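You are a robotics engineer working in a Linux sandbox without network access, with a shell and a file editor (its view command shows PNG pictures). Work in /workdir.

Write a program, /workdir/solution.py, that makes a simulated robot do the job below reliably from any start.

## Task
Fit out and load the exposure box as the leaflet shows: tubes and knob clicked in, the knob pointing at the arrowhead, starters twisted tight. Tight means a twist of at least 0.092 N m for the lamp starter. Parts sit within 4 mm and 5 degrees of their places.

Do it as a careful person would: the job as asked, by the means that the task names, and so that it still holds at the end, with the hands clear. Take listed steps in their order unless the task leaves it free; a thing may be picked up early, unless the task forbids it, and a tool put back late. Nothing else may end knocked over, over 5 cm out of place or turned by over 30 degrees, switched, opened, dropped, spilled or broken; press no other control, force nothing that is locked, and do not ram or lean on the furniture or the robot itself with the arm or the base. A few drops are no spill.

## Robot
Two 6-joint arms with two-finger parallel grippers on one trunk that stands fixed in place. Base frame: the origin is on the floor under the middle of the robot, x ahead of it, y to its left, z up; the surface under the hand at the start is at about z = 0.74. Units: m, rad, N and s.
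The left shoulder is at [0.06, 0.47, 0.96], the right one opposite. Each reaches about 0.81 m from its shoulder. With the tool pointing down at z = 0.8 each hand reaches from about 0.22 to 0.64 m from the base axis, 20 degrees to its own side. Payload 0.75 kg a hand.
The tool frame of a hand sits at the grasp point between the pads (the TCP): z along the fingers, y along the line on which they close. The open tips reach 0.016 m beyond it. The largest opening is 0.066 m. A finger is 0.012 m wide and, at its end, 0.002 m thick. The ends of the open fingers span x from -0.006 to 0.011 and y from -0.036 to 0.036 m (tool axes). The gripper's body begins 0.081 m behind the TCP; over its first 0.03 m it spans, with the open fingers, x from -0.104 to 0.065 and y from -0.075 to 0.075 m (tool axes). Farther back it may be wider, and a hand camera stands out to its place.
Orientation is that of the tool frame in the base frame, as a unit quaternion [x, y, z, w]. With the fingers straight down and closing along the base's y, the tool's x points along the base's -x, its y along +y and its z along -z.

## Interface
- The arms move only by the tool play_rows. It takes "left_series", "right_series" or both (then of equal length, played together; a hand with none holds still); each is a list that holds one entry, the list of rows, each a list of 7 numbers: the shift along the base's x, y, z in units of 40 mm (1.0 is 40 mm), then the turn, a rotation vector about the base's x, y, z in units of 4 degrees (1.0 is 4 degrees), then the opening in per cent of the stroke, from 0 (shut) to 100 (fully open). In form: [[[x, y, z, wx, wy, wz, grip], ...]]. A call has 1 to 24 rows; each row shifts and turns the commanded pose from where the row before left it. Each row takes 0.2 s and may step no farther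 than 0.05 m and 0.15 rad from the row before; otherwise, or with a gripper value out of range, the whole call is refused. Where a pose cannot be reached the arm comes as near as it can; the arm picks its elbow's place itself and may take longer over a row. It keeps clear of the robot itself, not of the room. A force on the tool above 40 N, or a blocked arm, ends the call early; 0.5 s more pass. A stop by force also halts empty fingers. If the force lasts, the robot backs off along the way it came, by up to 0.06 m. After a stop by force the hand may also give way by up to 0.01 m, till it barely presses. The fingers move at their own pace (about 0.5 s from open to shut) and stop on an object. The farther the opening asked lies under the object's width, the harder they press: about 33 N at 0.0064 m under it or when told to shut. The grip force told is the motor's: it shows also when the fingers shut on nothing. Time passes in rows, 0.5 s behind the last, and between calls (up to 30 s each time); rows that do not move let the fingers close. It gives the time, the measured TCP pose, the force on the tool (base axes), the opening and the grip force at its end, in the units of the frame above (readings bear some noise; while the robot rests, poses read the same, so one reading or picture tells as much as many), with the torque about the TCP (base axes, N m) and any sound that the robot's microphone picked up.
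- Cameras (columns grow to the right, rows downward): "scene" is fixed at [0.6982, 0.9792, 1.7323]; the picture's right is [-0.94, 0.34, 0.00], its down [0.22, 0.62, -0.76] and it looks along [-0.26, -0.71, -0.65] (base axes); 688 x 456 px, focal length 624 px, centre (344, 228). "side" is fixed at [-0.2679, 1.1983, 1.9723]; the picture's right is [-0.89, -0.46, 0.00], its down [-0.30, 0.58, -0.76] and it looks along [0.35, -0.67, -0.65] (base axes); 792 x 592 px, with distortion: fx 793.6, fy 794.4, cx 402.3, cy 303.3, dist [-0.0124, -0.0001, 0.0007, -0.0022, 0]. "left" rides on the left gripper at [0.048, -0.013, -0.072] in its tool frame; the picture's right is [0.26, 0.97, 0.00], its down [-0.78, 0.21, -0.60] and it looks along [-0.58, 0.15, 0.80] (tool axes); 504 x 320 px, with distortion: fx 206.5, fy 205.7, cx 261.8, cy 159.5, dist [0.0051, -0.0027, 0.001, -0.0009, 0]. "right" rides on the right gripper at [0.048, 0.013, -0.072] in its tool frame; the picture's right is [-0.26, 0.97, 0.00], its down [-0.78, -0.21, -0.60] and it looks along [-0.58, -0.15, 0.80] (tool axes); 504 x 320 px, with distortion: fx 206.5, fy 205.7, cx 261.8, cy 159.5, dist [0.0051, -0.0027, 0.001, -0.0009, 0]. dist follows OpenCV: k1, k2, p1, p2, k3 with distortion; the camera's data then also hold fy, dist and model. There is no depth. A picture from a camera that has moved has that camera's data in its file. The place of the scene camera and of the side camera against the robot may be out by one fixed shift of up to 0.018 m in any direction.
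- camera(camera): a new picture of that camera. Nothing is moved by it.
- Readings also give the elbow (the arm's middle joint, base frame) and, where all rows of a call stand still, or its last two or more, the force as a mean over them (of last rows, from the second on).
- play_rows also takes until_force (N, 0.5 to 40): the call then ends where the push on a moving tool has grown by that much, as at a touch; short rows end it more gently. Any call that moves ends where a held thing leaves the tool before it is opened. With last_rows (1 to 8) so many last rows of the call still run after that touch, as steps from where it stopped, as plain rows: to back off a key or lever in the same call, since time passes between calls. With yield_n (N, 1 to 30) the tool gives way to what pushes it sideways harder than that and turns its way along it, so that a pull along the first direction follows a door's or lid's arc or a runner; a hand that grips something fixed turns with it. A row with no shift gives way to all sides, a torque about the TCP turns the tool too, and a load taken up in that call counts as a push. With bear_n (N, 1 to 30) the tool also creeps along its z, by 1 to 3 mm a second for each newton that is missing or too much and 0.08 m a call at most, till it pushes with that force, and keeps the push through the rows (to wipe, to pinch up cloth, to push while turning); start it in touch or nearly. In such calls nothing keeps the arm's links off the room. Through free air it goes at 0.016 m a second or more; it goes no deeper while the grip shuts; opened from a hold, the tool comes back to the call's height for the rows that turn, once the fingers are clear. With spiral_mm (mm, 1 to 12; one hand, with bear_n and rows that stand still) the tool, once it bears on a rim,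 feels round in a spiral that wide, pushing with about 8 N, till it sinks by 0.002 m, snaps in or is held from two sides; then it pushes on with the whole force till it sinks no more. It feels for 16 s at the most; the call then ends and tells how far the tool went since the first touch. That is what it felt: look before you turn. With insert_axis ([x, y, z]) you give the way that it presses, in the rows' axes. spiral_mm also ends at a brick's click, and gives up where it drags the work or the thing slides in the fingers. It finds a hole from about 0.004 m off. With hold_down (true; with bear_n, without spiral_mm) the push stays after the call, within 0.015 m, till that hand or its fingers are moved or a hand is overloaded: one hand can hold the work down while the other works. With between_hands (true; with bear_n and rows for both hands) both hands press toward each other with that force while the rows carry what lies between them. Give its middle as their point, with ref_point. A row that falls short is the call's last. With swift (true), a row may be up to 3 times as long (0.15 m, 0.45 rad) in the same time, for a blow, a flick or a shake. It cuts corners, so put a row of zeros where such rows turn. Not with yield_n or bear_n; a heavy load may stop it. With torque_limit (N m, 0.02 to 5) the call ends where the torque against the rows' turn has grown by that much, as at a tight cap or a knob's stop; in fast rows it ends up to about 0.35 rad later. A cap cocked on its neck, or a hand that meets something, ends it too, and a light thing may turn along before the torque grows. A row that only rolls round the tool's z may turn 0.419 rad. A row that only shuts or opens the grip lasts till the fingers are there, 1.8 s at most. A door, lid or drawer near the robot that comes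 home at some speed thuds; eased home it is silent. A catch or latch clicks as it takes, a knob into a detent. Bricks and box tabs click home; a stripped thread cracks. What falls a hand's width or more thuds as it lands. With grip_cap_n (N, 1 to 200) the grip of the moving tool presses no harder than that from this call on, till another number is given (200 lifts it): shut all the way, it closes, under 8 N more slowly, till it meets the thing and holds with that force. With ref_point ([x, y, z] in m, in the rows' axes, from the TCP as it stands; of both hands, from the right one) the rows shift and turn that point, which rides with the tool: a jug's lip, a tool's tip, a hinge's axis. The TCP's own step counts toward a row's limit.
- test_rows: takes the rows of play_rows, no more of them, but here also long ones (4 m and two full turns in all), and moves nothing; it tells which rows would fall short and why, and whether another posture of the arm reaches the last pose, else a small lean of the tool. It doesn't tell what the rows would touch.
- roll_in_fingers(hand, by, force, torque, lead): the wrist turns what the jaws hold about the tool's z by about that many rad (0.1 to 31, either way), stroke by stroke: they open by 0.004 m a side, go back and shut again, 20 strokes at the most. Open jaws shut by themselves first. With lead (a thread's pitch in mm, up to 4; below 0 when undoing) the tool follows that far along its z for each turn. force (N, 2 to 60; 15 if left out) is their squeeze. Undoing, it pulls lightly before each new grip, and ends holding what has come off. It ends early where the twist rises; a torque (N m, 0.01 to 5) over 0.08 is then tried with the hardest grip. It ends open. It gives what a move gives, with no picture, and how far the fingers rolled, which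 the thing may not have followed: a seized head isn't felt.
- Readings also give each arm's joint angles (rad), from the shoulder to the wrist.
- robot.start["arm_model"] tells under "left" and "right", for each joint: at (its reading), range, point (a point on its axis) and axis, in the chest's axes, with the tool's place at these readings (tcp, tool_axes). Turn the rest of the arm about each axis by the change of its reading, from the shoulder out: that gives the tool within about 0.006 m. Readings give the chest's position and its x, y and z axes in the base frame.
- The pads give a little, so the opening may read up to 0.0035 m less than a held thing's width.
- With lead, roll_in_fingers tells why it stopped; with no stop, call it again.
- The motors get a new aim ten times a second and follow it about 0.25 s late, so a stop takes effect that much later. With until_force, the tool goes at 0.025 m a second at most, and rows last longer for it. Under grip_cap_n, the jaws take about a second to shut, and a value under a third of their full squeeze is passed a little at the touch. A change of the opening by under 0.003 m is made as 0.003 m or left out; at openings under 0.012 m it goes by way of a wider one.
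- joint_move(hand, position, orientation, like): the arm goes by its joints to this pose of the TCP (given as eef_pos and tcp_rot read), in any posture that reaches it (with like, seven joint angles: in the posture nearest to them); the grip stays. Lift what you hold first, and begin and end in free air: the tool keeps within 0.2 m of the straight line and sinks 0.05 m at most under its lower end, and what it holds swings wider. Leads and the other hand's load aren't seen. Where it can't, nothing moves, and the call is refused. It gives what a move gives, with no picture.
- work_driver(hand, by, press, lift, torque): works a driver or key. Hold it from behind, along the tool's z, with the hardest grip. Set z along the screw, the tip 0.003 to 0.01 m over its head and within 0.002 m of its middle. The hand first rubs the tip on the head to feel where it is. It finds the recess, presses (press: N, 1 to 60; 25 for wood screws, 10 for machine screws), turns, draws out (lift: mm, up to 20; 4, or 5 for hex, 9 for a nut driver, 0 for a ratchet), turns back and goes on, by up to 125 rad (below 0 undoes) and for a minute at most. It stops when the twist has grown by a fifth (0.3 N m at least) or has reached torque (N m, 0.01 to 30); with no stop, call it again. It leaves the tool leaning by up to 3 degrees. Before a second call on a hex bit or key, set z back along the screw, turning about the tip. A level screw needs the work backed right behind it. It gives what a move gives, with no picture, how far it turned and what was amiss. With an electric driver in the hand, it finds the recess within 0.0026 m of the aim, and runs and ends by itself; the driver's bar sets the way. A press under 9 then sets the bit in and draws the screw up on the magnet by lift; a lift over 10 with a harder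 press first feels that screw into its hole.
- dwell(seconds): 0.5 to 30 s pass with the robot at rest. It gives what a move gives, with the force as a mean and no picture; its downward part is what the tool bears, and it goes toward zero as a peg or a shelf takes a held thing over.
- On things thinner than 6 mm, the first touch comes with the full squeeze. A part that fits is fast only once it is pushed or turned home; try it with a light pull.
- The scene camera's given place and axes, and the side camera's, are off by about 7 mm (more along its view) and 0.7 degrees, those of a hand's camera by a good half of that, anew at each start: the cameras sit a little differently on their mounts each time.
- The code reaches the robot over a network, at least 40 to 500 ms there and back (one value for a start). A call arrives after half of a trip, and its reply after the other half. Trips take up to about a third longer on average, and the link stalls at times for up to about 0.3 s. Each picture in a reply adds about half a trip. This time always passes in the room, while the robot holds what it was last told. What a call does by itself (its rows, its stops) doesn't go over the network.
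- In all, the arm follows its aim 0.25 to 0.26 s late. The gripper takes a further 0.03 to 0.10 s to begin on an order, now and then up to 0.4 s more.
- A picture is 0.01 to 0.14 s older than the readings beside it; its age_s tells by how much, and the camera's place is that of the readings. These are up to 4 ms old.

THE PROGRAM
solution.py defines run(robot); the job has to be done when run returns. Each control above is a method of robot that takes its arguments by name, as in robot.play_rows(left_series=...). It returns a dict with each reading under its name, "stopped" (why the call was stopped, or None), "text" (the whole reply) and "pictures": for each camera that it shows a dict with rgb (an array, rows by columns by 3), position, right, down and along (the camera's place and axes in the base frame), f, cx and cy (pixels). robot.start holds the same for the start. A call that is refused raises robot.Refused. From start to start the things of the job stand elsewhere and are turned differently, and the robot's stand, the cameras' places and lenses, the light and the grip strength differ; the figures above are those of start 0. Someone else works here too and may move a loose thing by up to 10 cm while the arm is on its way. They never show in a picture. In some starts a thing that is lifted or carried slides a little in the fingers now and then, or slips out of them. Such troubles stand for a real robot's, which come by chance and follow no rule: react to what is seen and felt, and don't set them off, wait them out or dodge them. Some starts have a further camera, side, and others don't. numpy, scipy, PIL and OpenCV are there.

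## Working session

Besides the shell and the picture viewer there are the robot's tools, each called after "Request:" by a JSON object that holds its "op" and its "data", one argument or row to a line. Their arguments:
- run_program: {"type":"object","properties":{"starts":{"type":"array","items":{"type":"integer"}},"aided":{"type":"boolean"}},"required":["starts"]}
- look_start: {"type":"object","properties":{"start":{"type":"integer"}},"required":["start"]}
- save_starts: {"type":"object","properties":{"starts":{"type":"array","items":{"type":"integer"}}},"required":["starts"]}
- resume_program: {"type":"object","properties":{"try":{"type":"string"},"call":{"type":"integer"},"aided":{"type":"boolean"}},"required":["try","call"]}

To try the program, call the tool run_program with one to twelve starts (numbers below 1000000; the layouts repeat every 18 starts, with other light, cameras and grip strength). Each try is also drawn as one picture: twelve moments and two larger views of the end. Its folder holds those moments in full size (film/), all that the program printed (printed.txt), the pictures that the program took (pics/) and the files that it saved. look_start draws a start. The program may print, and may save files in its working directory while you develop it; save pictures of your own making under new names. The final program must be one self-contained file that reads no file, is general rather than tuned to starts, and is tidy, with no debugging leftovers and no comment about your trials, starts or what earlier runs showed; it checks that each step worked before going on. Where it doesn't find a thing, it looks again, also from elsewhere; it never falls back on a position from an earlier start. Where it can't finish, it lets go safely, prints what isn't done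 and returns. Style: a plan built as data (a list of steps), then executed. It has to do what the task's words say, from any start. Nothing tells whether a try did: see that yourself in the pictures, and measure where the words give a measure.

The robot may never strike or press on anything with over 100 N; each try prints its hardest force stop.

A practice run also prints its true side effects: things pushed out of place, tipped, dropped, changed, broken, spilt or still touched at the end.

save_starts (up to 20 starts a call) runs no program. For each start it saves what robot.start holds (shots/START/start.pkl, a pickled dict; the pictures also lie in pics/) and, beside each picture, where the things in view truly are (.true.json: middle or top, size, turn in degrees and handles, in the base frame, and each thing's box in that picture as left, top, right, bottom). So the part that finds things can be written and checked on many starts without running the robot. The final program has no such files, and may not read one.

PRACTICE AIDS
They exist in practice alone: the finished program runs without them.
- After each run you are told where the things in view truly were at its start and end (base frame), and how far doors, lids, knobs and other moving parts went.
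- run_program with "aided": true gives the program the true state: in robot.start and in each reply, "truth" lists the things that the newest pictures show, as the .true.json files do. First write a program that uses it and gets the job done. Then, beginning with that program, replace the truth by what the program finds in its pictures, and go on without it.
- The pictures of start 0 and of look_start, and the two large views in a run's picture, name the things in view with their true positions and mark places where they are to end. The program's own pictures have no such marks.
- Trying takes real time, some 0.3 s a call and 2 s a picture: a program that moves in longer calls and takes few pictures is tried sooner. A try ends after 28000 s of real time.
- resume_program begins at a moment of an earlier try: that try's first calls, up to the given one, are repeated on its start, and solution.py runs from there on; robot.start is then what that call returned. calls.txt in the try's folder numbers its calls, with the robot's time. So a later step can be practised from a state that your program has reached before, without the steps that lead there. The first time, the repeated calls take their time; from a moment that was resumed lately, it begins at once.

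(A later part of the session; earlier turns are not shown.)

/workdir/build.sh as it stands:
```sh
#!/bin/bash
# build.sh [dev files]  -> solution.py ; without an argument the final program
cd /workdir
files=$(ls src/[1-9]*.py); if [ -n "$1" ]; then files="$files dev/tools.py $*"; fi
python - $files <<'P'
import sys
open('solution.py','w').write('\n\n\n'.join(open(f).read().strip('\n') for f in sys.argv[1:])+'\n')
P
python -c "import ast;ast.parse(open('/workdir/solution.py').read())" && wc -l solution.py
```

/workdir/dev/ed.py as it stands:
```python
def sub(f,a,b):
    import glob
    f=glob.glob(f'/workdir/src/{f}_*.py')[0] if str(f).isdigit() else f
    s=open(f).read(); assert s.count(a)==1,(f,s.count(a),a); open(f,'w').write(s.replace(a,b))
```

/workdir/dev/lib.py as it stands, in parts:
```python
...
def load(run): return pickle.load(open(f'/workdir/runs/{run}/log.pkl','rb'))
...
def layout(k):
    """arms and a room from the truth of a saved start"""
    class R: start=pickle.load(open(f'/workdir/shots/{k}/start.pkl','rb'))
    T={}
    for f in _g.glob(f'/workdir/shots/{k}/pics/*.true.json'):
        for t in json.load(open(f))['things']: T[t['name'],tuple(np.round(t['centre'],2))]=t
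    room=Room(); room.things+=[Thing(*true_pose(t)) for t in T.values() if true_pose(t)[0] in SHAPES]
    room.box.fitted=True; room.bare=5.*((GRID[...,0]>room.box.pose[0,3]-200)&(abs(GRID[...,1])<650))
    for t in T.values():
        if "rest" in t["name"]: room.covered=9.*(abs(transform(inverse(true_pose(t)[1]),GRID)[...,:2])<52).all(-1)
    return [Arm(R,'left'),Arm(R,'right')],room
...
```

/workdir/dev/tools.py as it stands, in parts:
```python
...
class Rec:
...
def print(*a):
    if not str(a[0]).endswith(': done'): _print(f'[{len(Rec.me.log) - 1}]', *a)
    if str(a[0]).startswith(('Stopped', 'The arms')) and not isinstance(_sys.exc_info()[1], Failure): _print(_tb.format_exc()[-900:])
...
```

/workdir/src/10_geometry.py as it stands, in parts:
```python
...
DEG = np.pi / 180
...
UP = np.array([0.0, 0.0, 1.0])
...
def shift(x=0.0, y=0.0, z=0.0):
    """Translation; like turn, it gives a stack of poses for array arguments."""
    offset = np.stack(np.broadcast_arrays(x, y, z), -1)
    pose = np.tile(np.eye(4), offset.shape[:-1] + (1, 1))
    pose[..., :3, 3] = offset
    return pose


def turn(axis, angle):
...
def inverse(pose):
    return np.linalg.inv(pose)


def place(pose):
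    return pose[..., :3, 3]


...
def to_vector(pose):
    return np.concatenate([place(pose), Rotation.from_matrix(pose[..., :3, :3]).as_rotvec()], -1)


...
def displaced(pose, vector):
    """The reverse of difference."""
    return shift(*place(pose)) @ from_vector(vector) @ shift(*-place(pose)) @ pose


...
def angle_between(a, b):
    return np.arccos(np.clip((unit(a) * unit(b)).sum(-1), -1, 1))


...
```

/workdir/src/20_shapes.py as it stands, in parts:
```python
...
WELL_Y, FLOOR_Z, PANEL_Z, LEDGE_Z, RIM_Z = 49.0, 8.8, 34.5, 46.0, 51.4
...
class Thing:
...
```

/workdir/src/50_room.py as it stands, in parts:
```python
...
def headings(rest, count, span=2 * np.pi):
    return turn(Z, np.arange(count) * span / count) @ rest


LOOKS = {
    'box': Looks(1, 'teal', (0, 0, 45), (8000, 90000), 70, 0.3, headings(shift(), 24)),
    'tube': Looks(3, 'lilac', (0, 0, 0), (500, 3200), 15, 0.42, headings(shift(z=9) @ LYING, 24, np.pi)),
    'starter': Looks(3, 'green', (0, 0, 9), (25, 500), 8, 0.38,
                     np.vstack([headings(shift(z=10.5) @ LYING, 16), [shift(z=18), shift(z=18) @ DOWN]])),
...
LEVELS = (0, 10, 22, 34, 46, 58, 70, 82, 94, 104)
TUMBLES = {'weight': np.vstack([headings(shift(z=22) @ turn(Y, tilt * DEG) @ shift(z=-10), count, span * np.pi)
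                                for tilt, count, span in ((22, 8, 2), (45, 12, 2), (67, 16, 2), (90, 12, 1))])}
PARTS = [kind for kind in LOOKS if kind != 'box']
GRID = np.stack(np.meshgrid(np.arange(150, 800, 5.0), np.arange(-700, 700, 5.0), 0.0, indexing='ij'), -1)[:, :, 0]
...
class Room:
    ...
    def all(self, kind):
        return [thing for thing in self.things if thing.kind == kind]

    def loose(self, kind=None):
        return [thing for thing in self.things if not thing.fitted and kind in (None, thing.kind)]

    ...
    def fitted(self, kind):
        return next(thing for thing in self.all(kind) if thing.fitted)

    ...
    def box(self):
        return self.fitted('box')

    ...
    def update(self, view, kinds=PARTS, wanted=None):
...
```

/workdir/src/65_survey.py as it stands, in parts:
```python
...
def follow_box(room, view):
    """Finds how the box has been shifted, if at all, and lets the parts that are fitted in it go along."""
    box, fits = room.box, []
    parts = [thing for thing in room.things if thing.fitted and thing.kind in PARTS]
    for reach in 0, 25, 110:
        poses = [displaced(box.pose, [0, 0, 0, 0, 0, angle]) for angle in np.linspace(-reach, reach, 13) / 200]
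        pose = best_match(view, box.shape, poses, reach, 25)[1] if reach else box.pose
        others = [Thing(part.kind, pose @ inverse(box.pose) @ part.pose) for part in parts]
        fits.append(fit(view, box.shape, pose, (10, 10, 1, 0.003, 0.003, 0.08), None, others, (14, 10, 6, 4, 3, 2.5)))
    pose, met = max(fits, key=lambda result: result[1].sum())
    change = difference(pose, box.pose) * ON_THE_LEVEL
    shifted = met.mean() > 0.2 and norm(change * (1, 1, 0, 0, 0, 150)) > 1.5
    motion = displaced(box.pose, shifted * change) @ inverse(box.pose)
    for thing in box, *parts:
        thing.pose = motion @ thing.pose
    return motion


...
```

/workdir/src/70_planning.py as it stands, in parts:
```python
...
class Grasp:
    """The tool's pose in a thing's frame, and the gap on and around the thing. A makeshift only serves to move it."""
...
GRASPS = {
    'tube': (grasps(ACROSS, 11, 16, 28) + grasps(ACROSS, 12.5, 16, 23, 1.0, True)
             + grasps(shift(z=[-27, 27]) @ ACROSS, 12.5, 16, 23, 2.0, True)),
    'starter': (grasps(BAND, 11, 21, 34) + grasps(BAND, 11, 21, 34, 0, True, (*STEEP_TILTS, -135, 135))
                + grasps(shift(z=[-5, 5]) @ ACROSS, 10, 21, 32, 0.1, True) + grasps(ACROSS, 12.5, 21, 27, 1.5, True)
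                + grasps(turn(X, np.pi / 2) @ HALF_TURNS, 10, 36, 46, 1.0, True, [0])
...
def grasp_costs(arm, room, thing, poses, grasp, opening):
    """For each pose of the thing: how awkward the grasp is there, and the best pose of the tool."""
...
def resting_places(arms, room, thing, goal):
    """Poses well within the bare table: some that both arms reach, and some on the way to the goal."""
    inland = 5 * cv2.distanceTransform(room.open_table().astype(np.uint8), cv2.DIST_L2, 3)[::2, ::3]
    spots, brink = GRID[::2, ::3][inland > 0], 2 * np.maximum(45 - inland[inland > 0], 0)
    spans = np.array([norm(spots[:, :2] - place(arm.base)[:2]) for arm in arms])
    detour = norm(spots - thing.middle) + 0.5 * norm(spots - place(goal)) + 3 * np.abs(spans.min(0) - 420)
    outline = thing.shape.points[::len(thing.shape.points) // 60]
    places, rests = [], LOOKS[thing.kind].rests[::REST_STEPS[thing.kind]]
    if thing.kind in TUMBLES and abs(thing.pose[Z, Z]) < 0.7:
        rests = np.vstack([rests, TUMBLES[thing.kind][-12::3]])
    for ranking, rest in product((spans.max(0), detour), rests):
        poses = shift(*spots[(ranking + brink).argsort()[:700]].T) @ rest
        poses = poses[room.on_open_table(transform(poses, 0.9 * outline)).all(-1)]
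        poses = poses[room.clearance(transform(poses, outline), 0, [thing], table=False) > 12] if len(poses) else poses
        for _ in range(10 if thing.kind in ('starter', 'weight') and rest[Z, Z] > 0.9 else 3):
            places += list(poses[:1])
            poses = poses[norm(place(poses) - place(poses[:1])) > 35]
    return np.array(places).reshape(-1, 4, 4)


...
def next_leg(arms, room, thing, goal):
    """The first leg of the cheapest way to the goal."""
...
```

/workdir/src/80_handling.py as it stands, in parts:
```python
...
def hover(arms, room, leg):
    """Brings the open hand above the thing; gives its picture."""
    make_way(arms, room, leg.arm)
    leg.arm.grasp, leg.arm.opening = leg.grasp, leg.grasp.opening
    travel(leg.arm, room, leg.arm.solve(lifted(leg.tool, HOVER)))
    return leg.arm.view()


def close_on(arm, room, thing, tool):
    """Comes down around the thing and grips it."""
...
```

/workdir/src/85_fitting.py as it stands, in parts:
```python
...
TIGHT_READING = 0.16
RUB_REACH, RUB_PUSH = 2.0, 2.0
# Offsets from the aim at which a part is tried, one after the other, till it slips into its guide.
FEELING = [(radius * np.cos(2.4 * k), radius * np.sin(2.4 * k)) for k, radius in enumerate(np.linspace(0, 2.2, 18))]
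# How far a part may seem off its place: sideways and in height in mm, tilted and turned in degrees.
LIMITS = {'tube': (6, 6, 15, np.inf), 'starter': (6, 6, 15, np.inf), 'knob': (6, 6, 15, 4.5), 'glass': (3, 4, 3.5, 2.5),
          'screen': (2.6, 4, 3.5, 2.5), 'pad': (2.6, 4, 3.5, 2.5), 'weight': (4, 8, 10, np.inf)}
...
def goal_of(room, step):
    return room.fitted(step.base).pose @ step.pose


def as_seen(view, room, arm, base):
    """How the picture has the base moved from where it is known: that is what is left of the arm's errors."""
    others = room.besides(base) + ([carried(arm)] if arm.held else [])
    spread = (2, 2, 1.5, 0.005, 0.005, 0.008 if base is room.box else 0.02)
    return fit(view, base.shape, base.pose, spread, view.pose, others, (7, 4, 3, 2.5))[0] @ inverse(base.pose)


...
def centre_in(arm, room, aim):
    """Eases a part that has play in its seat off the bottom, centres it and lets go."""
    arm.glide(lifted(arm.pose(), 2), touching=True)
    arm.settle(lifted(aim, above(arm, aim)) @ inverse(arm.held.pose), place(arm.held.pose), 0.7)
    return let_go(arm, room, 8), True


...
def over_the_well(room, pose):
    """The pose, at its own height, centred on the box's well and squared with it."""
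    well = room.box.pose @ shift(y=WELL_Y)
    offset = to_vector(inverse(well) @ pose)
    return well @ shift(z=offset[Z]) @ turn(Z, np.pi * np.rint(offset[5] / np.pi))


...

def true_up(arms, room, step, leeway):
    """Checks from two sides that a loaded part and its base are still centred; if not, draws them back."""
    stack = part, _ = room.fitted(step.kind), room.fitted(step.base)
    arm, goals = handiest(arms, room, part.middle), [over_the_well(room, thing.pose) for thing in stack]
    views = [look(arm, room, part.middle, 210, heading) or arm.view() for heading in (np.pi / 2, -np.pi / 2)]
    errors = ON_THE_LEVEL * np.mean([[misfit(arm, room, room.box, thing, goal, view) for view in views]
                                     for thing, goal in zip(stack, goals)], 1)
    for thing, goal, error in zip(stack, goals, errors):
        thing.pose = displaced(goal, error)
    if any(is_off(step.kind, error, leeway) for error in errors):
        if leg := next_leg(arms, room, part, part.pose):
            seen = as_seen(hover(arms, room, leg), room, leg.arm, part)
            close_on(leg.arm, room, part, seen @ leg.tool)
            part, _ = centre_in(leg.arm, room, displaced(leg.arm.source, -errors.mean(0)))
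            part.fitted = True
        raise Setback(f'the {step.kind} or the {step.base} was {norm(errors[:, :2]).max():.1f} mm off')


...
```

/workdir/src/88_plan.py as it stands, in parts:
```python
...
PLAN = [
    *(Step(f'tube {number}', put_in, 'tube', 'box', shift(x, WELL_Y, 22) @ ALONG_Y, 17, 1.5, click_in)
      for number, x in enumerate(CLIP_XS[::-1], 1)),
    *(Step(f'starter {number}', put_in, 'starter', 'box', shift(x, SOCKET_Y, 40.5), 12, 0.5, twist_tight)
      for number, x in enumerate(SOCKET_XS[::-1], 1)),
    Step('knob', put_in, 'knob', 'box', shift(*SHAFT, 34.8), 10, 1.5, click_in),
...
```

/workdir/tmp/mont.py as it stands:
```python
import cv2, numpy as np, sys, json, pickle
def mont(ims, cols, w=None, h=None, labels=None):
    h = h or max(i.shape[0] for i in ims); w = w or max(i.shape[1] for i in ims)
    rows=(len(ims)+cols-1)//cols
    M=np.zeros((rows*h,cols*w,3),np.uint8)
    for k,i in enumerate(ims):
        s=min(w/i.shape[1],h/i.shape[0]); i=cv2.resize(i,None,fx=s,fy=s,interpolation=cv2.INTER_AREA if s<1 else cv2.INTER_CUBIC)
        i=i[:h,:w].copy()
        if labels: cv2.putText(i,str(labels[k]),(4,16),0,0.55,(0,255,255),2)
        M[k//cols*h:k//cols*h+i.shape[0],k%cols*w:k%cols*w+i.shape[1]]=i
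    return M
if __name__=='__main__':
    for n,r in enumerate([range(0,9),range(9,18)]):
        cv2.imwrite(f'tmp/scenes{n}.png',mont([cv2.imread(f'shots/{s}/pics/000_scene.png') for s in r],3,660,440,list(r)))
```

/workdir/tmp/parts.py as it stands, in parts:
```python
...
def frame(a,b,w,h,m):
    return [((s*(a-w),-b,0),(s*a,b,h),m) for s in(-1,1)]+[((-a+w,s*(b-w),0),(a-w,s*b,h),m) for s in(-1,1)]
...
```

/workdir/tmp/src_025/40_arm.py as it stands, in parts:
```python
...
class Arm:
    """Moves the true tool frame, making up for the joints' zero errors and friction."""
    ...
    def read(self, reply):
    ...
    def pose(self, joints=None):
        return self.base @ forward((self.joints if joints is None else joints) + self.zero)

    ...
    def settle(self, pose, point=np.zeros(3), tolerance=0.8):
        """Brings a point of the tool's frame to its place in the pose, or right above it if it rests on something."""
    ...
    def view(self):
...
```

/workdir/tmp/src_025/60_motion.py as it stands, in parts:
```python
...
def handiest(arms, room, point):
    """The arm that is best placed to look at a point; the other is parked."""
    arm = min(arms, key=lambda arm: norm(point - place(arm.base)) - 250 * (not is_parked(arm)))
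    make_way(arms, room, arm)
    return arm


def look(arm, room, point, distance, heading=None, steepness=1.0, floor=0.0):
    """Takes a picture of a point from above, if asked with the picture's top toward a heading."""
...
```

View /workdir/tmp/a.png

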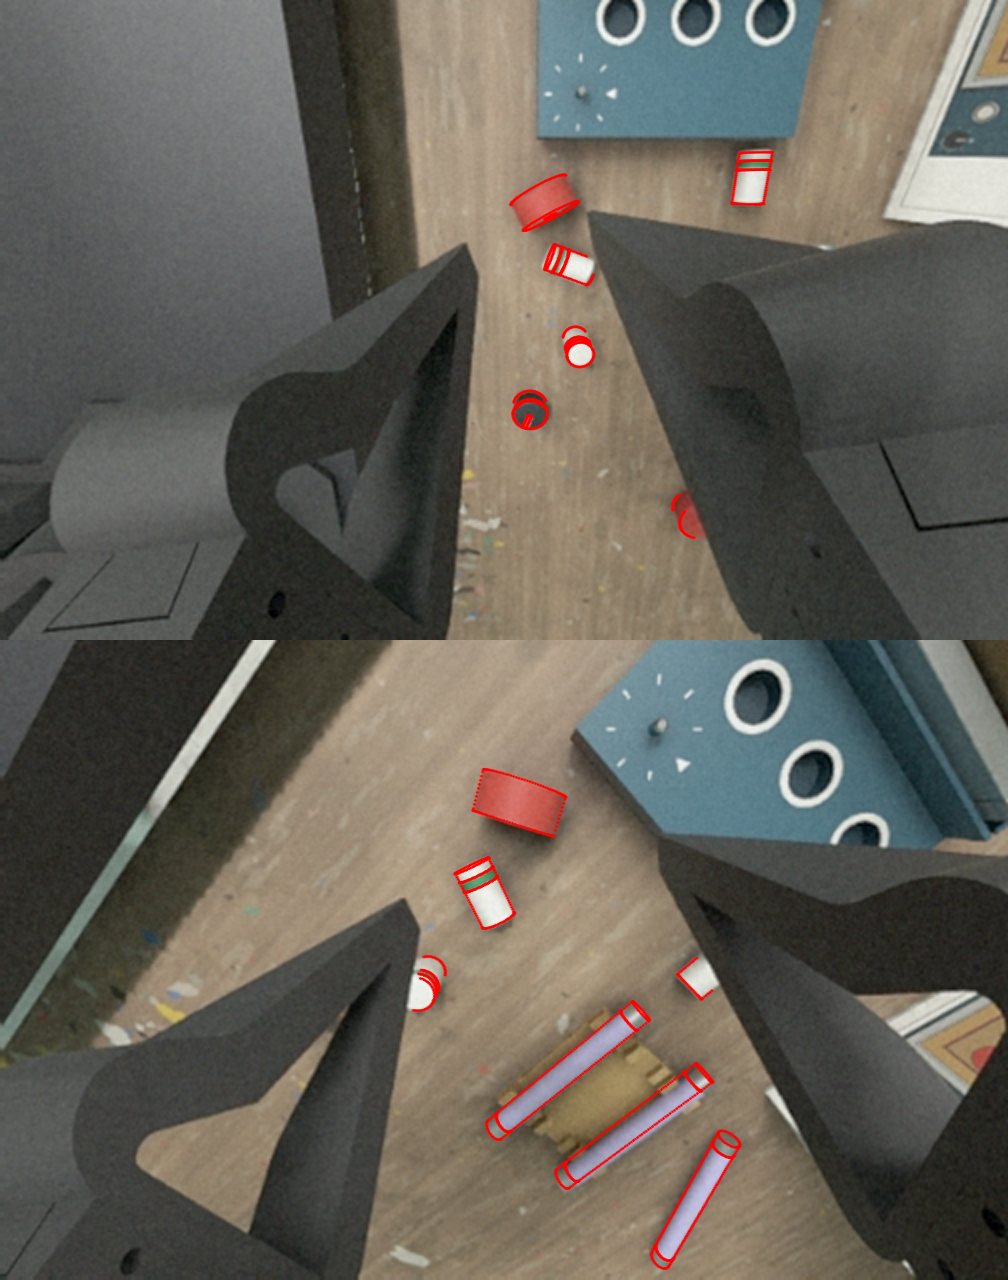

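```bash
cd /workdir && cat >> dev/lib.py <<'E'
def from_ck(path):
    _,As,R=pickle.load(open(path,'rb')); arms=[]
    for d in As:
        a=Arm.__new__(Arm); a.__dict__.update(d); a.held=a.held and Thing(**a.held); a.grasp=a.grasp and Grasp(**a.grasp); arms.append(a)
    room=Room(); room.__dict__.update(R); room.things=[Thing(**t) for t in room.things]
    return arms,room
E
cat > tmp/t106.py <<'E'
exec(open('/workdir/dev/lib.py').read())
np.set_printoptions(precision=1)
arms,room=from_ck(_g.glob('/workdir/runs/026_start107/ck_*weight2.pkl')[0]); w=room.loose('weight')[0]; goal=goal_of(room,PLAN[-2])
print(place(w.pose), w.middle, w.pose[:3,Z], next_leg(arms,room,w,goal))
places=resting_places(arms,room,w,goal); print(len(places)); print(np.c_[place(places),places[:,:3,Z]][places[:,Z,Z]<.9])
for n,g in enumerate(GRASPS['weight']):
  for a in arms:
    c,t=grasp_costs(a,room,w,w.pose[None],g,g.opening)
    c2,t2=grasp_costs(a,room,w,places,g,g.opening)
    if np.isfinite(c[0]) or n==14:
        print(a.side,n,g.width,round(angle_between(g.pose[:3,Z],-UP)/DEG),c,round(angle_between(t[0,:3,Z],-UP)/DEG),'| flat',c2[places[:,Z,Z]>.9].min(),'rim',c2[places[:,Z,Z]<.9])
E
python tmp/t106.py
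```

```text
[ 307.1 -242.8   20.1] [ 311.6 -251.5   22.2] [ 0.5 -0.9  0.2] None
44
[[ 250.     5.    22.     1.     0.     0. ]
 [ 270.   -25.    22.     1.     0.     0. ]
 [ 230.   -25.    22.     1.     0.     0. ]
 [ 252.9   -2.1   22.     0.7    0.7    0. ]
 [ 252.9  -47.1   22.     0.7    0.7    0. ]
 [ 242.9   42.9   22.     0.7    0.7    0. ]
 [ 260.    -5.    22.     0.     1.     0. ]
 [ 260.   -50.    22.     0.     1.     0. ]
 [ 250.    40.    22.     0.     1.     0. ]
 [ 267.1   -2.1   22.    -0.7    0.7    0. ]
 [ 267.1  -47.1   22.    -0.7    0.7    0. ]
 [ 257.1   42.9   22.    -0.7    0.7    0. ]
 [ 410.  -250.    22.     1.     0.     0. ]
 [ 250.  -100.    22.     1.     0.     0. ]
 [ 370.  -250.    22.     1.     0.     0. ]
 [ 412.9 -257.1   22.     0.7    0.7    0. ]
 [ 252.9 -107.1   22.     0.7    0.7    0. ]
 [ 372.9 -257.1   22.     0.7    0.7    0. ]
 [ 420.  -260.    22.     0.     1.     0. ]
 [ 260.  -110.    22.     0.     1.     0. ]
 [ 380.  -245.    22.     0.     1.     0. ]
 [ 417.1 -257.1   22.    -0.7    0.7    0. ]
 [ 267.1 -107.1   22.    -0.7    0.7    0. ]
 [ 377.1 -257.1   22.    -0.7    0.7    0. ]]
left 14 44 45 [inf] 33 | flat 1.8314618466149233 rim [inf inf inf inf inf inf inf inf inf inf inf inf inf inf inf inf inf inf inf inf inf inf inf inf]
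right 14 44 45 [1.9] 35 | flat inf rim [inf inf inf inf inf inf inf inf inf inf inf inf inf inf inf inf inf inf inf inf inf inf inf inf]
right 15 44 45 [1.8] 35 | flat inf rim [inf inf inf inf inf inf inf inf inf inf inf inf inf inf inf inf inf inf inf inf inf inf inf inf]
right 16 44 56 [0.5] 22 | flat inf rim [inf inf inf inf inf inf inf inf inf inf inf inf 2.9 inf 2.  inf inf 1.6 inf 2.3 inf 1.1 inf 1.2]
right 17 44 56 [0.5] 22 | flat inf rim [inf inf inf inf inf inf inf inf inf inf inf inf inf inf inf 1.5 inf 1.8 1.7 2.1 1.1 1.2 inf 1.2]
right 18 44 90 [0.2] 12 | flat inf rim [inf inf 0.1 2.  2.  0.4 inf inf 0.8 1.6 1.5 0.2 0.3 0.1 0.3 0.5 0.1 0.3 0.6 2.2 0.1 0.1 0.5 0.1]
right 19 44 90 [0.2] 12 | flat inf rim [inf inf 0.2 inf inf 0.2 inf inf 0.8 inf 2.1 0.5 0.3 0.1 0.3 0.1 0.  0.1 0.6 2.  0.  0.2 2.1 0.2]
right 20 20 90 [0.2] 12 | flat inf rim [0.2 inf 0.1 0.3 0.1 0.1 0.5 0.5 0.2 0.4 0.7 0.1 0.  0.1 0.  0.1 0.1 0.1 0.  0.  0.7 0.  0.  0. ]
right 21 20 90 [0.2] 12 | flat inf rim [0.2 inf 0.1 0.1 0.1 0.2 0.2 0.2 0.2 0.4 0.5 0.2 0.1 0.2 0.1 0.1 0.1 0.1 0.  0.1 0.7 0.  0.1 0. ]
right 22 20 90 [0.2] 12 | flat inf rim [0.2 inf 0.1 0.3 0.1 0.2 0.1 0.1 0.3 0.1 0.1 0.1 0.1 0.1 0.1 0.1 0.1 0.1 0.  0.1 0.7 0.  0.  0. ]
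right 23 20 90 [0.3] 15 | flat inf rim [0.3 inf 0.2 0.1 0.1 0.2 0.1 0.1 0.2 0.2 0.2 0.3 0.1 0.1 0.1 0.1 0.1 0.1 0.1 0.1 0.8 0.1 0.2 0.1]
right 24 20 90 [0.2] 13 | flat inf rim [0.2 inf 0.1 0.2 0.1 0.3 0.2 0.2 0.2 0.1 0.1 0.3 0.1 0.1 0.1 0.1 0.1 0.1 0.1 0.2 0.8 0.1 0.1 0.1]
right 25 20 90 [0.2] 13 | flat inf rim [0.2 inf 0.1 0.2 0.1 0.2 0.1 0.1 0.4 0.1 0.1 0.1 0.1 0.1 0.1 0.1 0.1 0.1 0.  0.1 0.8 0.  0.  0. ]
right 26 20 90 [0.2] 13 | flat inf rim [0.2 inf 0.1 0.1 0.1 0.2 0.2 0.2 0.2 0.4 0.4 0.2 0.1 0.2 0.1 0.1 0.1 0.1 0.  0.1 0.7 0.  0.1 0. ]
```

```bash
cd /workdir && python - <<'E'
exec(open('dev/ed.py').read())
sub(50,'''    return turn(Z, np.arange(count) * span / count) @ rest

''','''    return turn(Z, np.arange(count) * span / count) @ rest


def tipped_weights(degrees, count, span=2 * np.pi):
    return headings(shift(z=22) @ turn(Y, degrees * DEG) @ shift(z=-10), count, span)

''')
sub(50,'''TUMBLES = {'weight': np.vstack([headings(shift(z=22) @ turn(Y, tilt * DEG) @ shift(z=-10), count, span * np.pi)
                                for tilt, count, span in ((22, 8, 2), (45, 12, 2), (67, 16, 2), (90, 12, 1))])}
''','''TUMBLES = {'weight': np.vstack([tipped_weights(22, 8), tipped_weights(45, 12), tipped_weights(67, 16),
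                                tipped_weights(90, 12, np.pi)])}
''')
sub(70,'''    if thing.kind in TUMBLES and abs(thing.pose[Z, Z]) < 0.7:
        rests = np.vstack([rests, TUMBLES[thing.kind][-12::3]])
''','''    if thing.kind == 'weight' and abs(thing.pose[Z, Z]) < 0.7:
        rests = np.vstack([rests, tipped_weights(45, 6)])  # Left like this, it settles on its face.
''')
sub(65,"150)) > 1.5","150)) > 3")
sub(85,'''    arm, goals = handiest(arms, room, part.middle), [over_the_well(room, thing.pose) for thing in stack]
    views = [look(arm, room, part.middle, 210, heading) or arm.view() for heading in (np.pi / 2, -np.pi / 2)]
''','''    arm, goals = handiest(arms, room, part.middle), [over_the_well(room, thing.pose) for thing in stack]
    views = [look(arm, room, place(room.box.pose @ shift(x, y, 60)), 220, heading * DEG) or arm.view()
             for x, y, heading in LAST_LOOKS]
''')
sub(85,'''            part, _ = centre_in(leg.arm, room, displaced(leg.arm.source, -errors.mean(0)))
            part.fitted = True
''','''            push_home(leg.arm, room, displaced(leg.arm.source, -errors[0]), errors[1])
''')
sub(85,'''def true_up(arms''','''def push_home(arm, room, aim, base_error):
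    """Pushes the base back with the part that lies in it, by going beyond the aim by their play; then centres that."""
    beyond = shift(*np.clip(-2 * base_error[:2], -PAD_PLAY, PAD_PLAY)) @ aim
    arm.settle(beyond @ inverse(arm.held.pose), place(arm.held.pose), 0.7)
    part, _ = centre_in(arm, room, aim)
    part.fitted = True


def true_up(arms''')
sub(85,'''RUB_REACH, RUB_PUSH = 2.0, 2.0
''','''RUB_REACH, RUB_PUSH = 2.0, 2.0
PAD_PLAY = 2.5
# Looks at the loaded box that have its panel in sight: x and y in its frame, and the heading in degrees.
LAST_LOOKS = [(0, 55, 90), (-30, -10, 180), (0, -55, 270)]
''')
sub(85,"Checks from two sides that","Checks from three sides that")
E
python tmp/t106.py | head -1; time python tmp/t105.py
```

```text
[ 307.1 -242.8   20.1] [ 311.6 -251.5   22.2] [ 0.5 -0.9  0.2] Leg(arm=<__main__.Arm object at 0x7f441042b390>, grasp=Grasp(pose=array([[-0.6,  0. ,  0.8, -3.3],Traceback (most recent call last):
  File "/workdir/tmp/t105.py", line 6, in <module>
    arms,room=layout(k); B=room.box.pose; w=room.loose('weight')[0]
              ~~~~~~^^^
  File "<string>", line 69, in layout
  File "/workdir/src/50_room.py", line 230, in box
    return self.fitted('box')
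           ~~~~~~~~~~~^^^^^^^
  File "/workdir/src/50_room.py", line 226, in fitted
    return next(thing for thing in self.all(kind) if thing.fitted)
StopIteration

real	0m0.410s
user	0m0.534s
sys	0m0.040s
```

```bash
cd /workdir && python - <<'E'
exec(open('dev/ed.py').read())
sub('dev/lib.py',"room.box.fitted=True;","room.all('box')[0].fitted=True;")
sub(85,'''    views = [look(arm, room, place(room.box.pose @ shift(x, y, 60)), 220, heading * DEG) or arm.view()
             for x, y, heading in LAST_LOOKS]
''','''    views = [look(arm, room, place(box @ shift(x, y, 60)), 220, to_vector(box)[5] + heading * DEG) or arm.view()
             for x, y, heading in LAST_LOOKS]
''')
sub(85,'''    stack = part, _ = room.fitted(step.kind), room.fitted(step.base)
''','''    box, part = room.box.pose, room.fitted(step.kind)
    stack = part, room.fitted(step.base)
''')
sub(85,"x and y in its frame, and the heading in degrees.","x, y and heading in degrees, in its own frame.")
E
time python tmp/t105.py
```

```text
0 (array([-139.,  -42.,   22.]), 90) [None] 3.9
16 (array([-164.,   45.,   22.]), 90) [None] 3.5
Counter({2: 50, 1: 32, None: 2})
real	4m7.542s
user	3m59.708s
sys	0m7.625s
```

```bash
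cd /workdir && cat > dev/e24.py <<'E'
# the whole job; then the stack is pushed off centre and trued up again
def offsets():
    T = {}
    for e in Rec.me.log: T.update(dict(map(true_pose, e[2].get('truth', []))))
    return [np.round(to_vector(inverse(T['box']) @ T[k])[:2] - (0, WELL_Y)) for k in ('screen', 'pad')]
_persist2 = persist
def persist(arms, room, step):
    _persist2(arms, room, step)
    if step.name != 'centring': return
    print('true', *offsets())
    part = room.fitted('pad'); leg = next_leg(arms, room, part, part.pose); a = Rec.me.time * 7.3
    Rec.me.step = 'push'
    close_on(leg.arm, room, part, as_seen(hover(arms, room, leg), room, leg.arm, part) @ leg.tool)
    centre_in(leg.arm, room, shift(6 * np.cos(a), 6 * np.sin(a)) @ leg.arm.source)[0].fitted = True
    leg.arm.view(); print('pushed', *offsets())
    _persist2(arms, room, step); print('true', *offsets())
E
./build.sh dev/e24.py && time python dev/mock.py 3 2>&1 | tail -20
```

```text
2096 solution.py
[199] starter 1, attempt 1: the starter does not show in its place
[211] starter 1, attempt 2: the fingers did not shut on the starter
[222] starter 1, attempt 3: the fingers did not shut on the starter
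[233] starter 1, attempt 4: the fingers did not shut on the starter
[245] starter 1, attempt 5: the fingers did not shut on the starter
[303] starter 1, attempt 6: the starter could not be brought
[381] starter 1, attempt 7: the starter is not in its socket
[381] Stopped: gave up on starter 1. Not done: starter 1, starter 2, starter 3, knob, glass, screen, pad, weight 1, weight 2, centring.
time 744.8000000000253 cpu 167 calls 385
real	2m34.358s
user	2m45.536s
sys	0m1.175s
```

```bash
cd /workdir && time python dev/mock.py 0 2>&1 | tail -20
```

```text
[387] true [-97. 374.] [-149. -295.]
[398] pushed [-97. 374.] [-149. -295.]
[415] centring, attempt 1: the pad or the screen was 7.0 mm off
[428] true [-97. 374.] [-149. -295.]
time 751.3000000000243 cpu 106 calls 432
real	1m35.604s
user	1m45.010s
sys	0m0.999s
```

Request:
{"op": "run_program", "data": {
  "starts": [111,116,119,121,123,125],
  "aided": true
}}

```text
start 111: the program ran to its end; ended at 1003 s after 554 calls; force stops 0; side effects: none; picture: runs/027_start111/film.png
truly, at the start (base frame, m): framed glass middle [0.649, 0.422, 0.749], turned 77.0 degrees; pink coated screen middle [0.427, 0.395, 0.754], turned -81.0 degrees; pressure pad middle [0.306, -0.217, 0.765], turned -123.0 degrees; red ring weight middle [0.282, -0.342, 0.75], turned -9.0 degrees; red ring weight middle [0.632, -0.327, 0.75], turned 166.0 degrees; lamp tube middle [0.483, -0.281, 0.753], turned -92.0 degrees; lamp starter middle [0.563, -0.134, 0.75], turned -155.0 degrees; lamp tube middle [0.519, -0.282, 0.753], turned -92.0 degrees; lamp starter middle [0.499, -0.153, 0.758], turned -102.0 degrees; lamp tube middle [0.555, -0.284, 0.753], turned -92.0 degrees; lamp starter middle [0.408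, -0.242, 0.75], turned 18.0 degrees; timer knob middle [0.437, -0.383, 0.748], turned -17.0 degrees; exposure box middle [0.435, 0.051, 0.767], turned -90.0 degrees; tube rest middle [0.52, -0.282, 0.746], turned -92.0 degrees
truly, at the end (base frame, m): framed glass middle [0.434, 0.101, 0.795], turned -90.0 degrees; pink coated screen middle [0.436, 0.101, 0.805], turned -90.0 degrees; pressure pad middle [0.435, 0.1, 0.818], turned -90.0 degrees; red ring weight middle [0.435, 0.142, 0.824], turned 42.0 degrees; red ring weight middle [0.436, 0.058, 0.824], turned -142.0 degrees; lamp tube middle [0.477, 0.1, 0.762], turned -90.0 degrees; lamp starter middle [0.445, -0.042, 0.78], turned -168.0 degrees; lamp tube middle [0.435, 0.1, 0.762], turned -90.0 degrees; lamp starter middle [0.49, -0.042, 0.78], turned 165.0 degrees; lamp tube middle [0.393, 0.1, 0.762], turned -90.0 degrees; lamp starter middle [0.4, -0.042, 0.78], turned -158.0 degrees; timer knob middle [0.377, -0.083, 0.783], turned -90.0 degrees; tube rest middle [0.516, -0.283, 0.746], turned -92.0 degrees
[500] true [1. 1.] [0. 1.]
[515] pushed [-1. -2.] [-3. -4.]
[539] centring, attempt 1: the pad or the screen was 4.8 mm off
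[551] true [1. 1.] [0. 0.]
time 1002.7 cpu 63 calls 555

start 116: the program ran to its end; ended at 940 s after 502 calls; force stops 0; side effects: none; picture: runs/027_start116/film.png
truly, at the start (base frame, m): framed glass middle [0.551, 0.42, 0.749], turned -126.0 degrees; pink coated screen middle [0.281, 0.45, 0.754], turned -89.0 degrees; pressure pad middle [0.269, -0.324, 0.765], turned -134.0 degrees; red ring weight middle [0.294, -0.5, 0.75], turned -45.0 degrees; red ring weight middle [0.314, -0.155, 0.75], turned 124.0 degrees; lamp tube middle [0.449, -0.254, 0.753], turned -89.0 degrees; lamp starter middle [0.496, -0.138, 0.75], turned 94.0 degrees; lamp tube middle [0.569, -0.221, 0.748], turned 94.0 degrees; lamp starter middle [0.406, -0.154, 0.758], turned -97.0 degrees; lamp tube middle [0.547, -0.378, 0.748], turned 5.0 degrees; lamp starter middle [0.382, -0.325, 0.75], turned 51.0 degrees; timer knob middle [0.422, -0.419, 0.748], turned 168.0 degrees; exposure box middle [0.385, 0.051, 0.767], turned -90.0 degrees; tube rest middle [0.486, -0.253, 0.746], turned -89.0 degrees; exposure leaflet middle [0.732, 0.033, 0.873], turned -96.0 degrees
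truly, at the end (base frame, m): framed glass middle [0.386, 0.099, 0.795], turned -90.0 degrees; pink coated screen middle [0.383, 0.101, 0.805], turned 90.0 degrees; pressure pad middle [0.383, 0.101, 0.818], turned 90.0 degrees; red ring weight middle [0.384, 0.142, 0.824], turned -20.0 degrees; red ring weight middle [0.384, 0.059, 0.824], turned 65.0 degrees; lamp tube middle [0.385, 0.1, 0.762], turned 90.0 degrees; lamp starter middle [0.44, -0.042, 0.78], turned -128.0 degrees; lamp tube middle [0.427, 0.1, 0.762], turned 90.0 degrees; lamp starter middle [0.395, -0.042, 0.78], turned 166.0 degrees; lamp tube middle [0.343, 0.1, 0.762], turned 90.0 degrees; lamp starter middle [0.35, -0.042, 0.78], turned -163.0 degrees; timer knob middle [0.327, -0.083, 0.783], turned -90.0 degrees; tube rest middle [0.486, -0.253, 0.746], turned -89.0 degrees
[449] true [1. 1.] [0. 0.]
[463] pushed [ 3. -2.] [ 5. -3.]
[487] centring, attempt 1: the pad or the screen was 6.1 mm off
[499] true [-2.  1.] [-2.  1.]
time 939.6 cpu 59 calls 503

start 119: the program ran to its end; ended at 1093 s after 617 calls; force stops 0; side effects: none; picture: runs/027_start119/film.png
truly, at the start (base frame, m): framed glass middle [0.66, 0.432, 0.749], turned 13.0 degrees; pink coated screen middle [0.417, 0.382, 0.754], turned -75.0 degrees; pressure pad middle [0.352, -0.217, 0.765], turned -2.0 degrees; red ring weight middle [0.326, -0.421, 0.75], turned 73.0 degrees; red ring weight middle [0.461, -0.309, 0.75], turned -157.0 degrees; lamp tube middle [0.55, -0.211, 0.753], turned -100.0 degrees; lamp starter middle [0.424, -0.123, 0.75], turned 28.0 degrees; lamp tube middle [0.585, -0.217, 0.753], turned -100.0 degrees; lamp starter middle [0.545, -0.106, 0.75], turned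 -171.0 degrees; lamp tube middle [0.621, -0.223, 0.753], turned -100.0 degrees; lamp starter middle [0.449, -0.195, 0.758], turned -88.0 degrees; timer knob middle [0.344, -0.319, 0.748], turned 178.0 degrees; exposure box middle [0.485, 0.101, 0.767], turned -90.0 degrees; tube rest middle [0.586, -0.217, 0.746], turned -100.0 degrees
truly, at the end (base frame, m): framed glass middle [0.486, 0.15, 0.795], turned -90.0 degrees; pink coated screen middle [0.484, 0.15, 0.805], turned -90.0 degrees; pressure pad middle [0.485, 0.15, 0.818], turned -90.0 degrees; red ring weight middle [0.485, 0.107, 0.824], turned 126.0 degrees; red ring weight middle [0.486, 0.192, 0.824], turned -117.0 degrees; lamp tube middle [0.527, 0.151, 0.762], turned 90.0 degrees; lamp starter middle [0.494, 0.009, 0.78], turned 101.0 degrees; lamp tube middle [0.485, 0.151, 0.762], turned -90.0 degrees; lamp starter middle [0.539, 0.009, 0.78], turned 96.0 degrees; lamp tube middle [0.443, 0.151, 0.762], turned -90.0 degrees; lamp starter middle [0.449, 0.009, 0.78], turned -162.0 degrees; timer knob middle [0.426, -0.032, 0.783], turned -90.0 degrees
[79] tube 1, attempt 1: the fingers did not shut on the tube
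[564] true [-1.  0.] [ 0. -1.]
[580] pushed [2. 1.] [4. 3.]
[602] centring, attempt 1: the pad or the screen was 5.3 mm off
[614] true [-1. -1.] [ 0. -1.]
time 1093.2 cpu 73 calls 618

start 121: the program ran to its end; ended at 1169 s after 648 calls; force stops 0; side effects: none; picture: runs/027_start121/film.png
truly, at the start (base frame, m): framed glass middle [0.651, 0.489, 0.749], turned 70.0 degrees; pink coated screen middle [0.426, 0.483, 0.754], turned -103.0 degrees; pressure pad middle [0.287, -0.179, 0.765], turned 83.0 degrees; red ring weight middle [0.274, -0.045, 0.75], turned 55.0 degrees; red ring weight middle [0.27, -0.313, 0.75], turned -101.0 degrees; lamp tube middle [0.498, -0.2, 0.753], turned -90.0 degrees; lamp starter middle [0.428, -0.106, 0.75], turned 155.0 degrees; lamp tube middle [0.534, -0.2, 0.753], turned -90.0 degrees; lamp starter middle [0.418, -0.188, 0.75], turned -179.0 degrees; lamp tube middle [0.631, -0.243, 0.748], turned 75.0 degrees; lamp starter middle [0.398, -0.251, 0.75], turned 135.0 degrees; timer knob middle [0.339, -0.315, 0.748], turned 23.0 degrees; exposure box middle [0.435, 0.101, 0.767], turned -90.0 degrees; tube rest middle [0.535, -0.2, 0.746], turned -90.0 degrees; exposure leaflet middle [0.731, 0.075, 0.873], turned -81.0 degrees
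truly, at the end (base frame, m): framed glass middle [0.435, 0.149, 0.795], turned -90.0 degrees; pink coated screen middle [0.433, 0.151, 0.805], turned 90.0 degrees; pressure pad middle [0.436, 0.149, 0.818], turned 90.0 degrees; red ring weight middle [0.436, 0.107, 0.824], turned 55.0 degrees; red ring weight middle [0.436, 0.191, 0.824], turned -58.0 degrees; lamp tube middle [0.477, 0.15, 0.762], turned -90.0 degrees; lamp starter middle [0.4, 0.008, 0.78], turned 171.0 degrees; lamp tube middle [0.435, 0.15, 0.762], turned -90.0 degrees; lamp starter middle [0.49, 0.008, 0.78], turned 111.0 degrees; lamp tube middle [0.393, 0.15, 0.762], turned -90.0 degrees; lamp starter middle [0.445, 0.008, 0.78], turned 172.0 degrees; timer knob middle [0.377, -0.033, 0.783], turned -90.0 degrees
[233] starter 1, attempt 1: the hand cannot take the starter to its place as it lies in the fingers
[593] true [0. 0.] [1. 0.]
[607] pushed [ 2. -3.] [ 4. -6.]
[633] centring, attempt 1: the pad or the screen was 6.9 mm off
[645] true [-2.  1.] [ 1. -1.]
time 1169.3 cpu 81 calls 649

start 123: the program ran to its end; ended at 1100 s after 637 calls; force stops 0; side effects: none; picture: runs/027_start123/film.png
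truly, at the start (base frame, m): framed glass middle [0.583, 0.472, 0.749], turned -60.0 degrees; pink coated screen middle [0.338, 0.438, 0.754], turned -13.0 degrees; pressure pad middle [0.295, -0.162, 0.765], turned -93.0 degrees; red ring weight middle [0.289, -0.318, 0.75], turned -15.0 degrees; red ring weight middle [0.651, -0.235, 0.75], turned 81.0 degrees; lamp tube middle [0.478, -0.233, 0.753], turned -58.0 degrees; lamp starter middle [0.395, -0.098, 0.75], turned -149.0 degrees; lamp tube middle [0.509, -0.214, 0.753], turned -58.0 degrees; lamp starter middle [0.373, -0.168, 0.75], turned -96.0 degrees; lamp tube middle [0.539, -0.195, 0.753], turned -58.0 degrees; lamp starter middle [0.388, -0.306, 0.75], turned -132.0 degrees; timer knob middle [0.415, -0.377, 0.748], turned -19.0 degrees; exposure box middle [0.435, 0.101, 0.767], turned -90.0 degrees; tube rest middle [0.509, -0.214, 0.746], turned -58.0 degrees; exposure leaflet middle [0.683, 0.109, 0.873], turned -96.0 degrees
truly, at the end (base frame, m): framed glass middle [0.436, 0.149, 0.795], turned -90.0 degrees; pink coated screen middle [0.434, 0.151, 0.805], turned -90.0 degrees; pressure pad middle [0.434, 0.15, 0.818], turned 90.0 degrees; red ring weight middle [0.434, 0.108, 0.824], turned 10.0 degrees; red ring weight middle [0.435, 0.192, 0.824], turned 143.0 degrees; lamp tube middle [0.393, 0.15, 0.762], turned 90.0 degrees; lamp starter middle [0.491, 0.008, 0.78], turned 16.0 degrees; lamp tube middle [0.435, 0.15, 0.762], turned 90.0 degrees; lamp starter middle [0.446, 0.008, 0.78], turned -139.0 degrees; lamp tube middle [0.477, 0.15, 0.762], turned 90.0 degrees; lamp starter middle [0.401, 0.008, 0.78], turned 5.0 degrees; timer knob middle [0.378, -0.033, 0.783],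 turned -90.0 degrees; tube rest middle [0.508, -0.215, 0.746], turned -59.0 degrees
[580] true [1. 0.] [1. 0.]
[597] pushed [ 3. -1.] [ 6. -2.]
[622] centring, attempt 1: the pad or the screen was 5.6 mm off
[634] true [-1.  1.] [-1.  0.]
time 1099.9 cpu 73 calls 638

start 125: the program ran to its end; ended at 894 s after 489 calls; force stops 0; side effects: none; picture: runs/027_start125/film.png
truly, at the start (base frame, m): framed glass middle [0.521, 0.287, 0.749], turned 84.0 degrees; pink coated screen middle [0.306, 0.414, 0.754], turned -8.0 degrees; pressure pad middle [0.238, -0.312, 0.765], turned -88.0 degrees; red ring weight middle [0.464, -0.545, 0.75], turned -51.0 degrees; red ring weight middle [0.312, -0.505, 0.75], turned 82.0 degrees; lamp tube middle [0.448, -0.35, 0.753], turned -90.0 degrees; lamp starter middle [0.457, -0.233, 0.75], turned 91.0 degrees; lamp tube middle [0.614, -0.365, 0.748], turned -61.0 degrees; lamp starter middle [0.326, -0.298, 0.75], turned 159.0 degrees; lamp tube middle [0.52, -0.35, 0.753], turned -90.0 degrees; lamp starter middle [0.336, -0.364, 0.758], turned -115.0 degrees; timer knob middle [0.298, -0.431, 0.748], turned 159.0 degrees; exposure box middle [0.385, -0.049, 0.767], turned -90.0 degrees; tube rest middle [0.485, -0.35, 0.746], turned -90.0 degrees; exposure leaflet middle [0.687, -0.065, 0.873], turned -96.0 degrees
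truly, at the end (base frame, m): framed glass middle [0.385, -0.001, 0.795], turned -90.0 degrees; pink coated screen middle [0.386, -0.001, 0.805], turned -90.0 degrees; pressure pad middle [0.385, -0.001, 0.818], turned -90.0 degrees; red ring weight middle [0.385, -0.043, 0.824], turned 36.0 degrees; red ring weight middle [0.385, 0.041, 0.824], turned 5.0 degrees; lamp tube middle [0.427, 0.0, 0.762], turned -90.0 degrees; lamp starter middle [0.44, -0.142, 0.78], turned 180.0 degrees; lamp tube middle [0.343, 0.0, 0.762], turned 90.0 degrees; lamp starter middle [0.395, -0.142, 0.78], turned -146.0 degrees; lamp tube middle [0.385, 0.0, 0.762], turned -90.0 degrees; lamp starter middle [0.35, -0.142, 0.78], turned -172.0 degrees; timer knob middle [0.327, -0.183, 0.783], turned -90.0 degrees; tube rest middle [0.482, -0.35, 0.746], turned -90.0 degrees
[436] true [1. 2.] [1. 2.]
[453] pushed [-1.  3.] [-3.  6.]
[474] centring, attempt 1: the pad or the screen was 6.9 mm off
[486] true [ 1. -1.] [ 0. -1.]
time 893.7 cpu 65 calls 490
```

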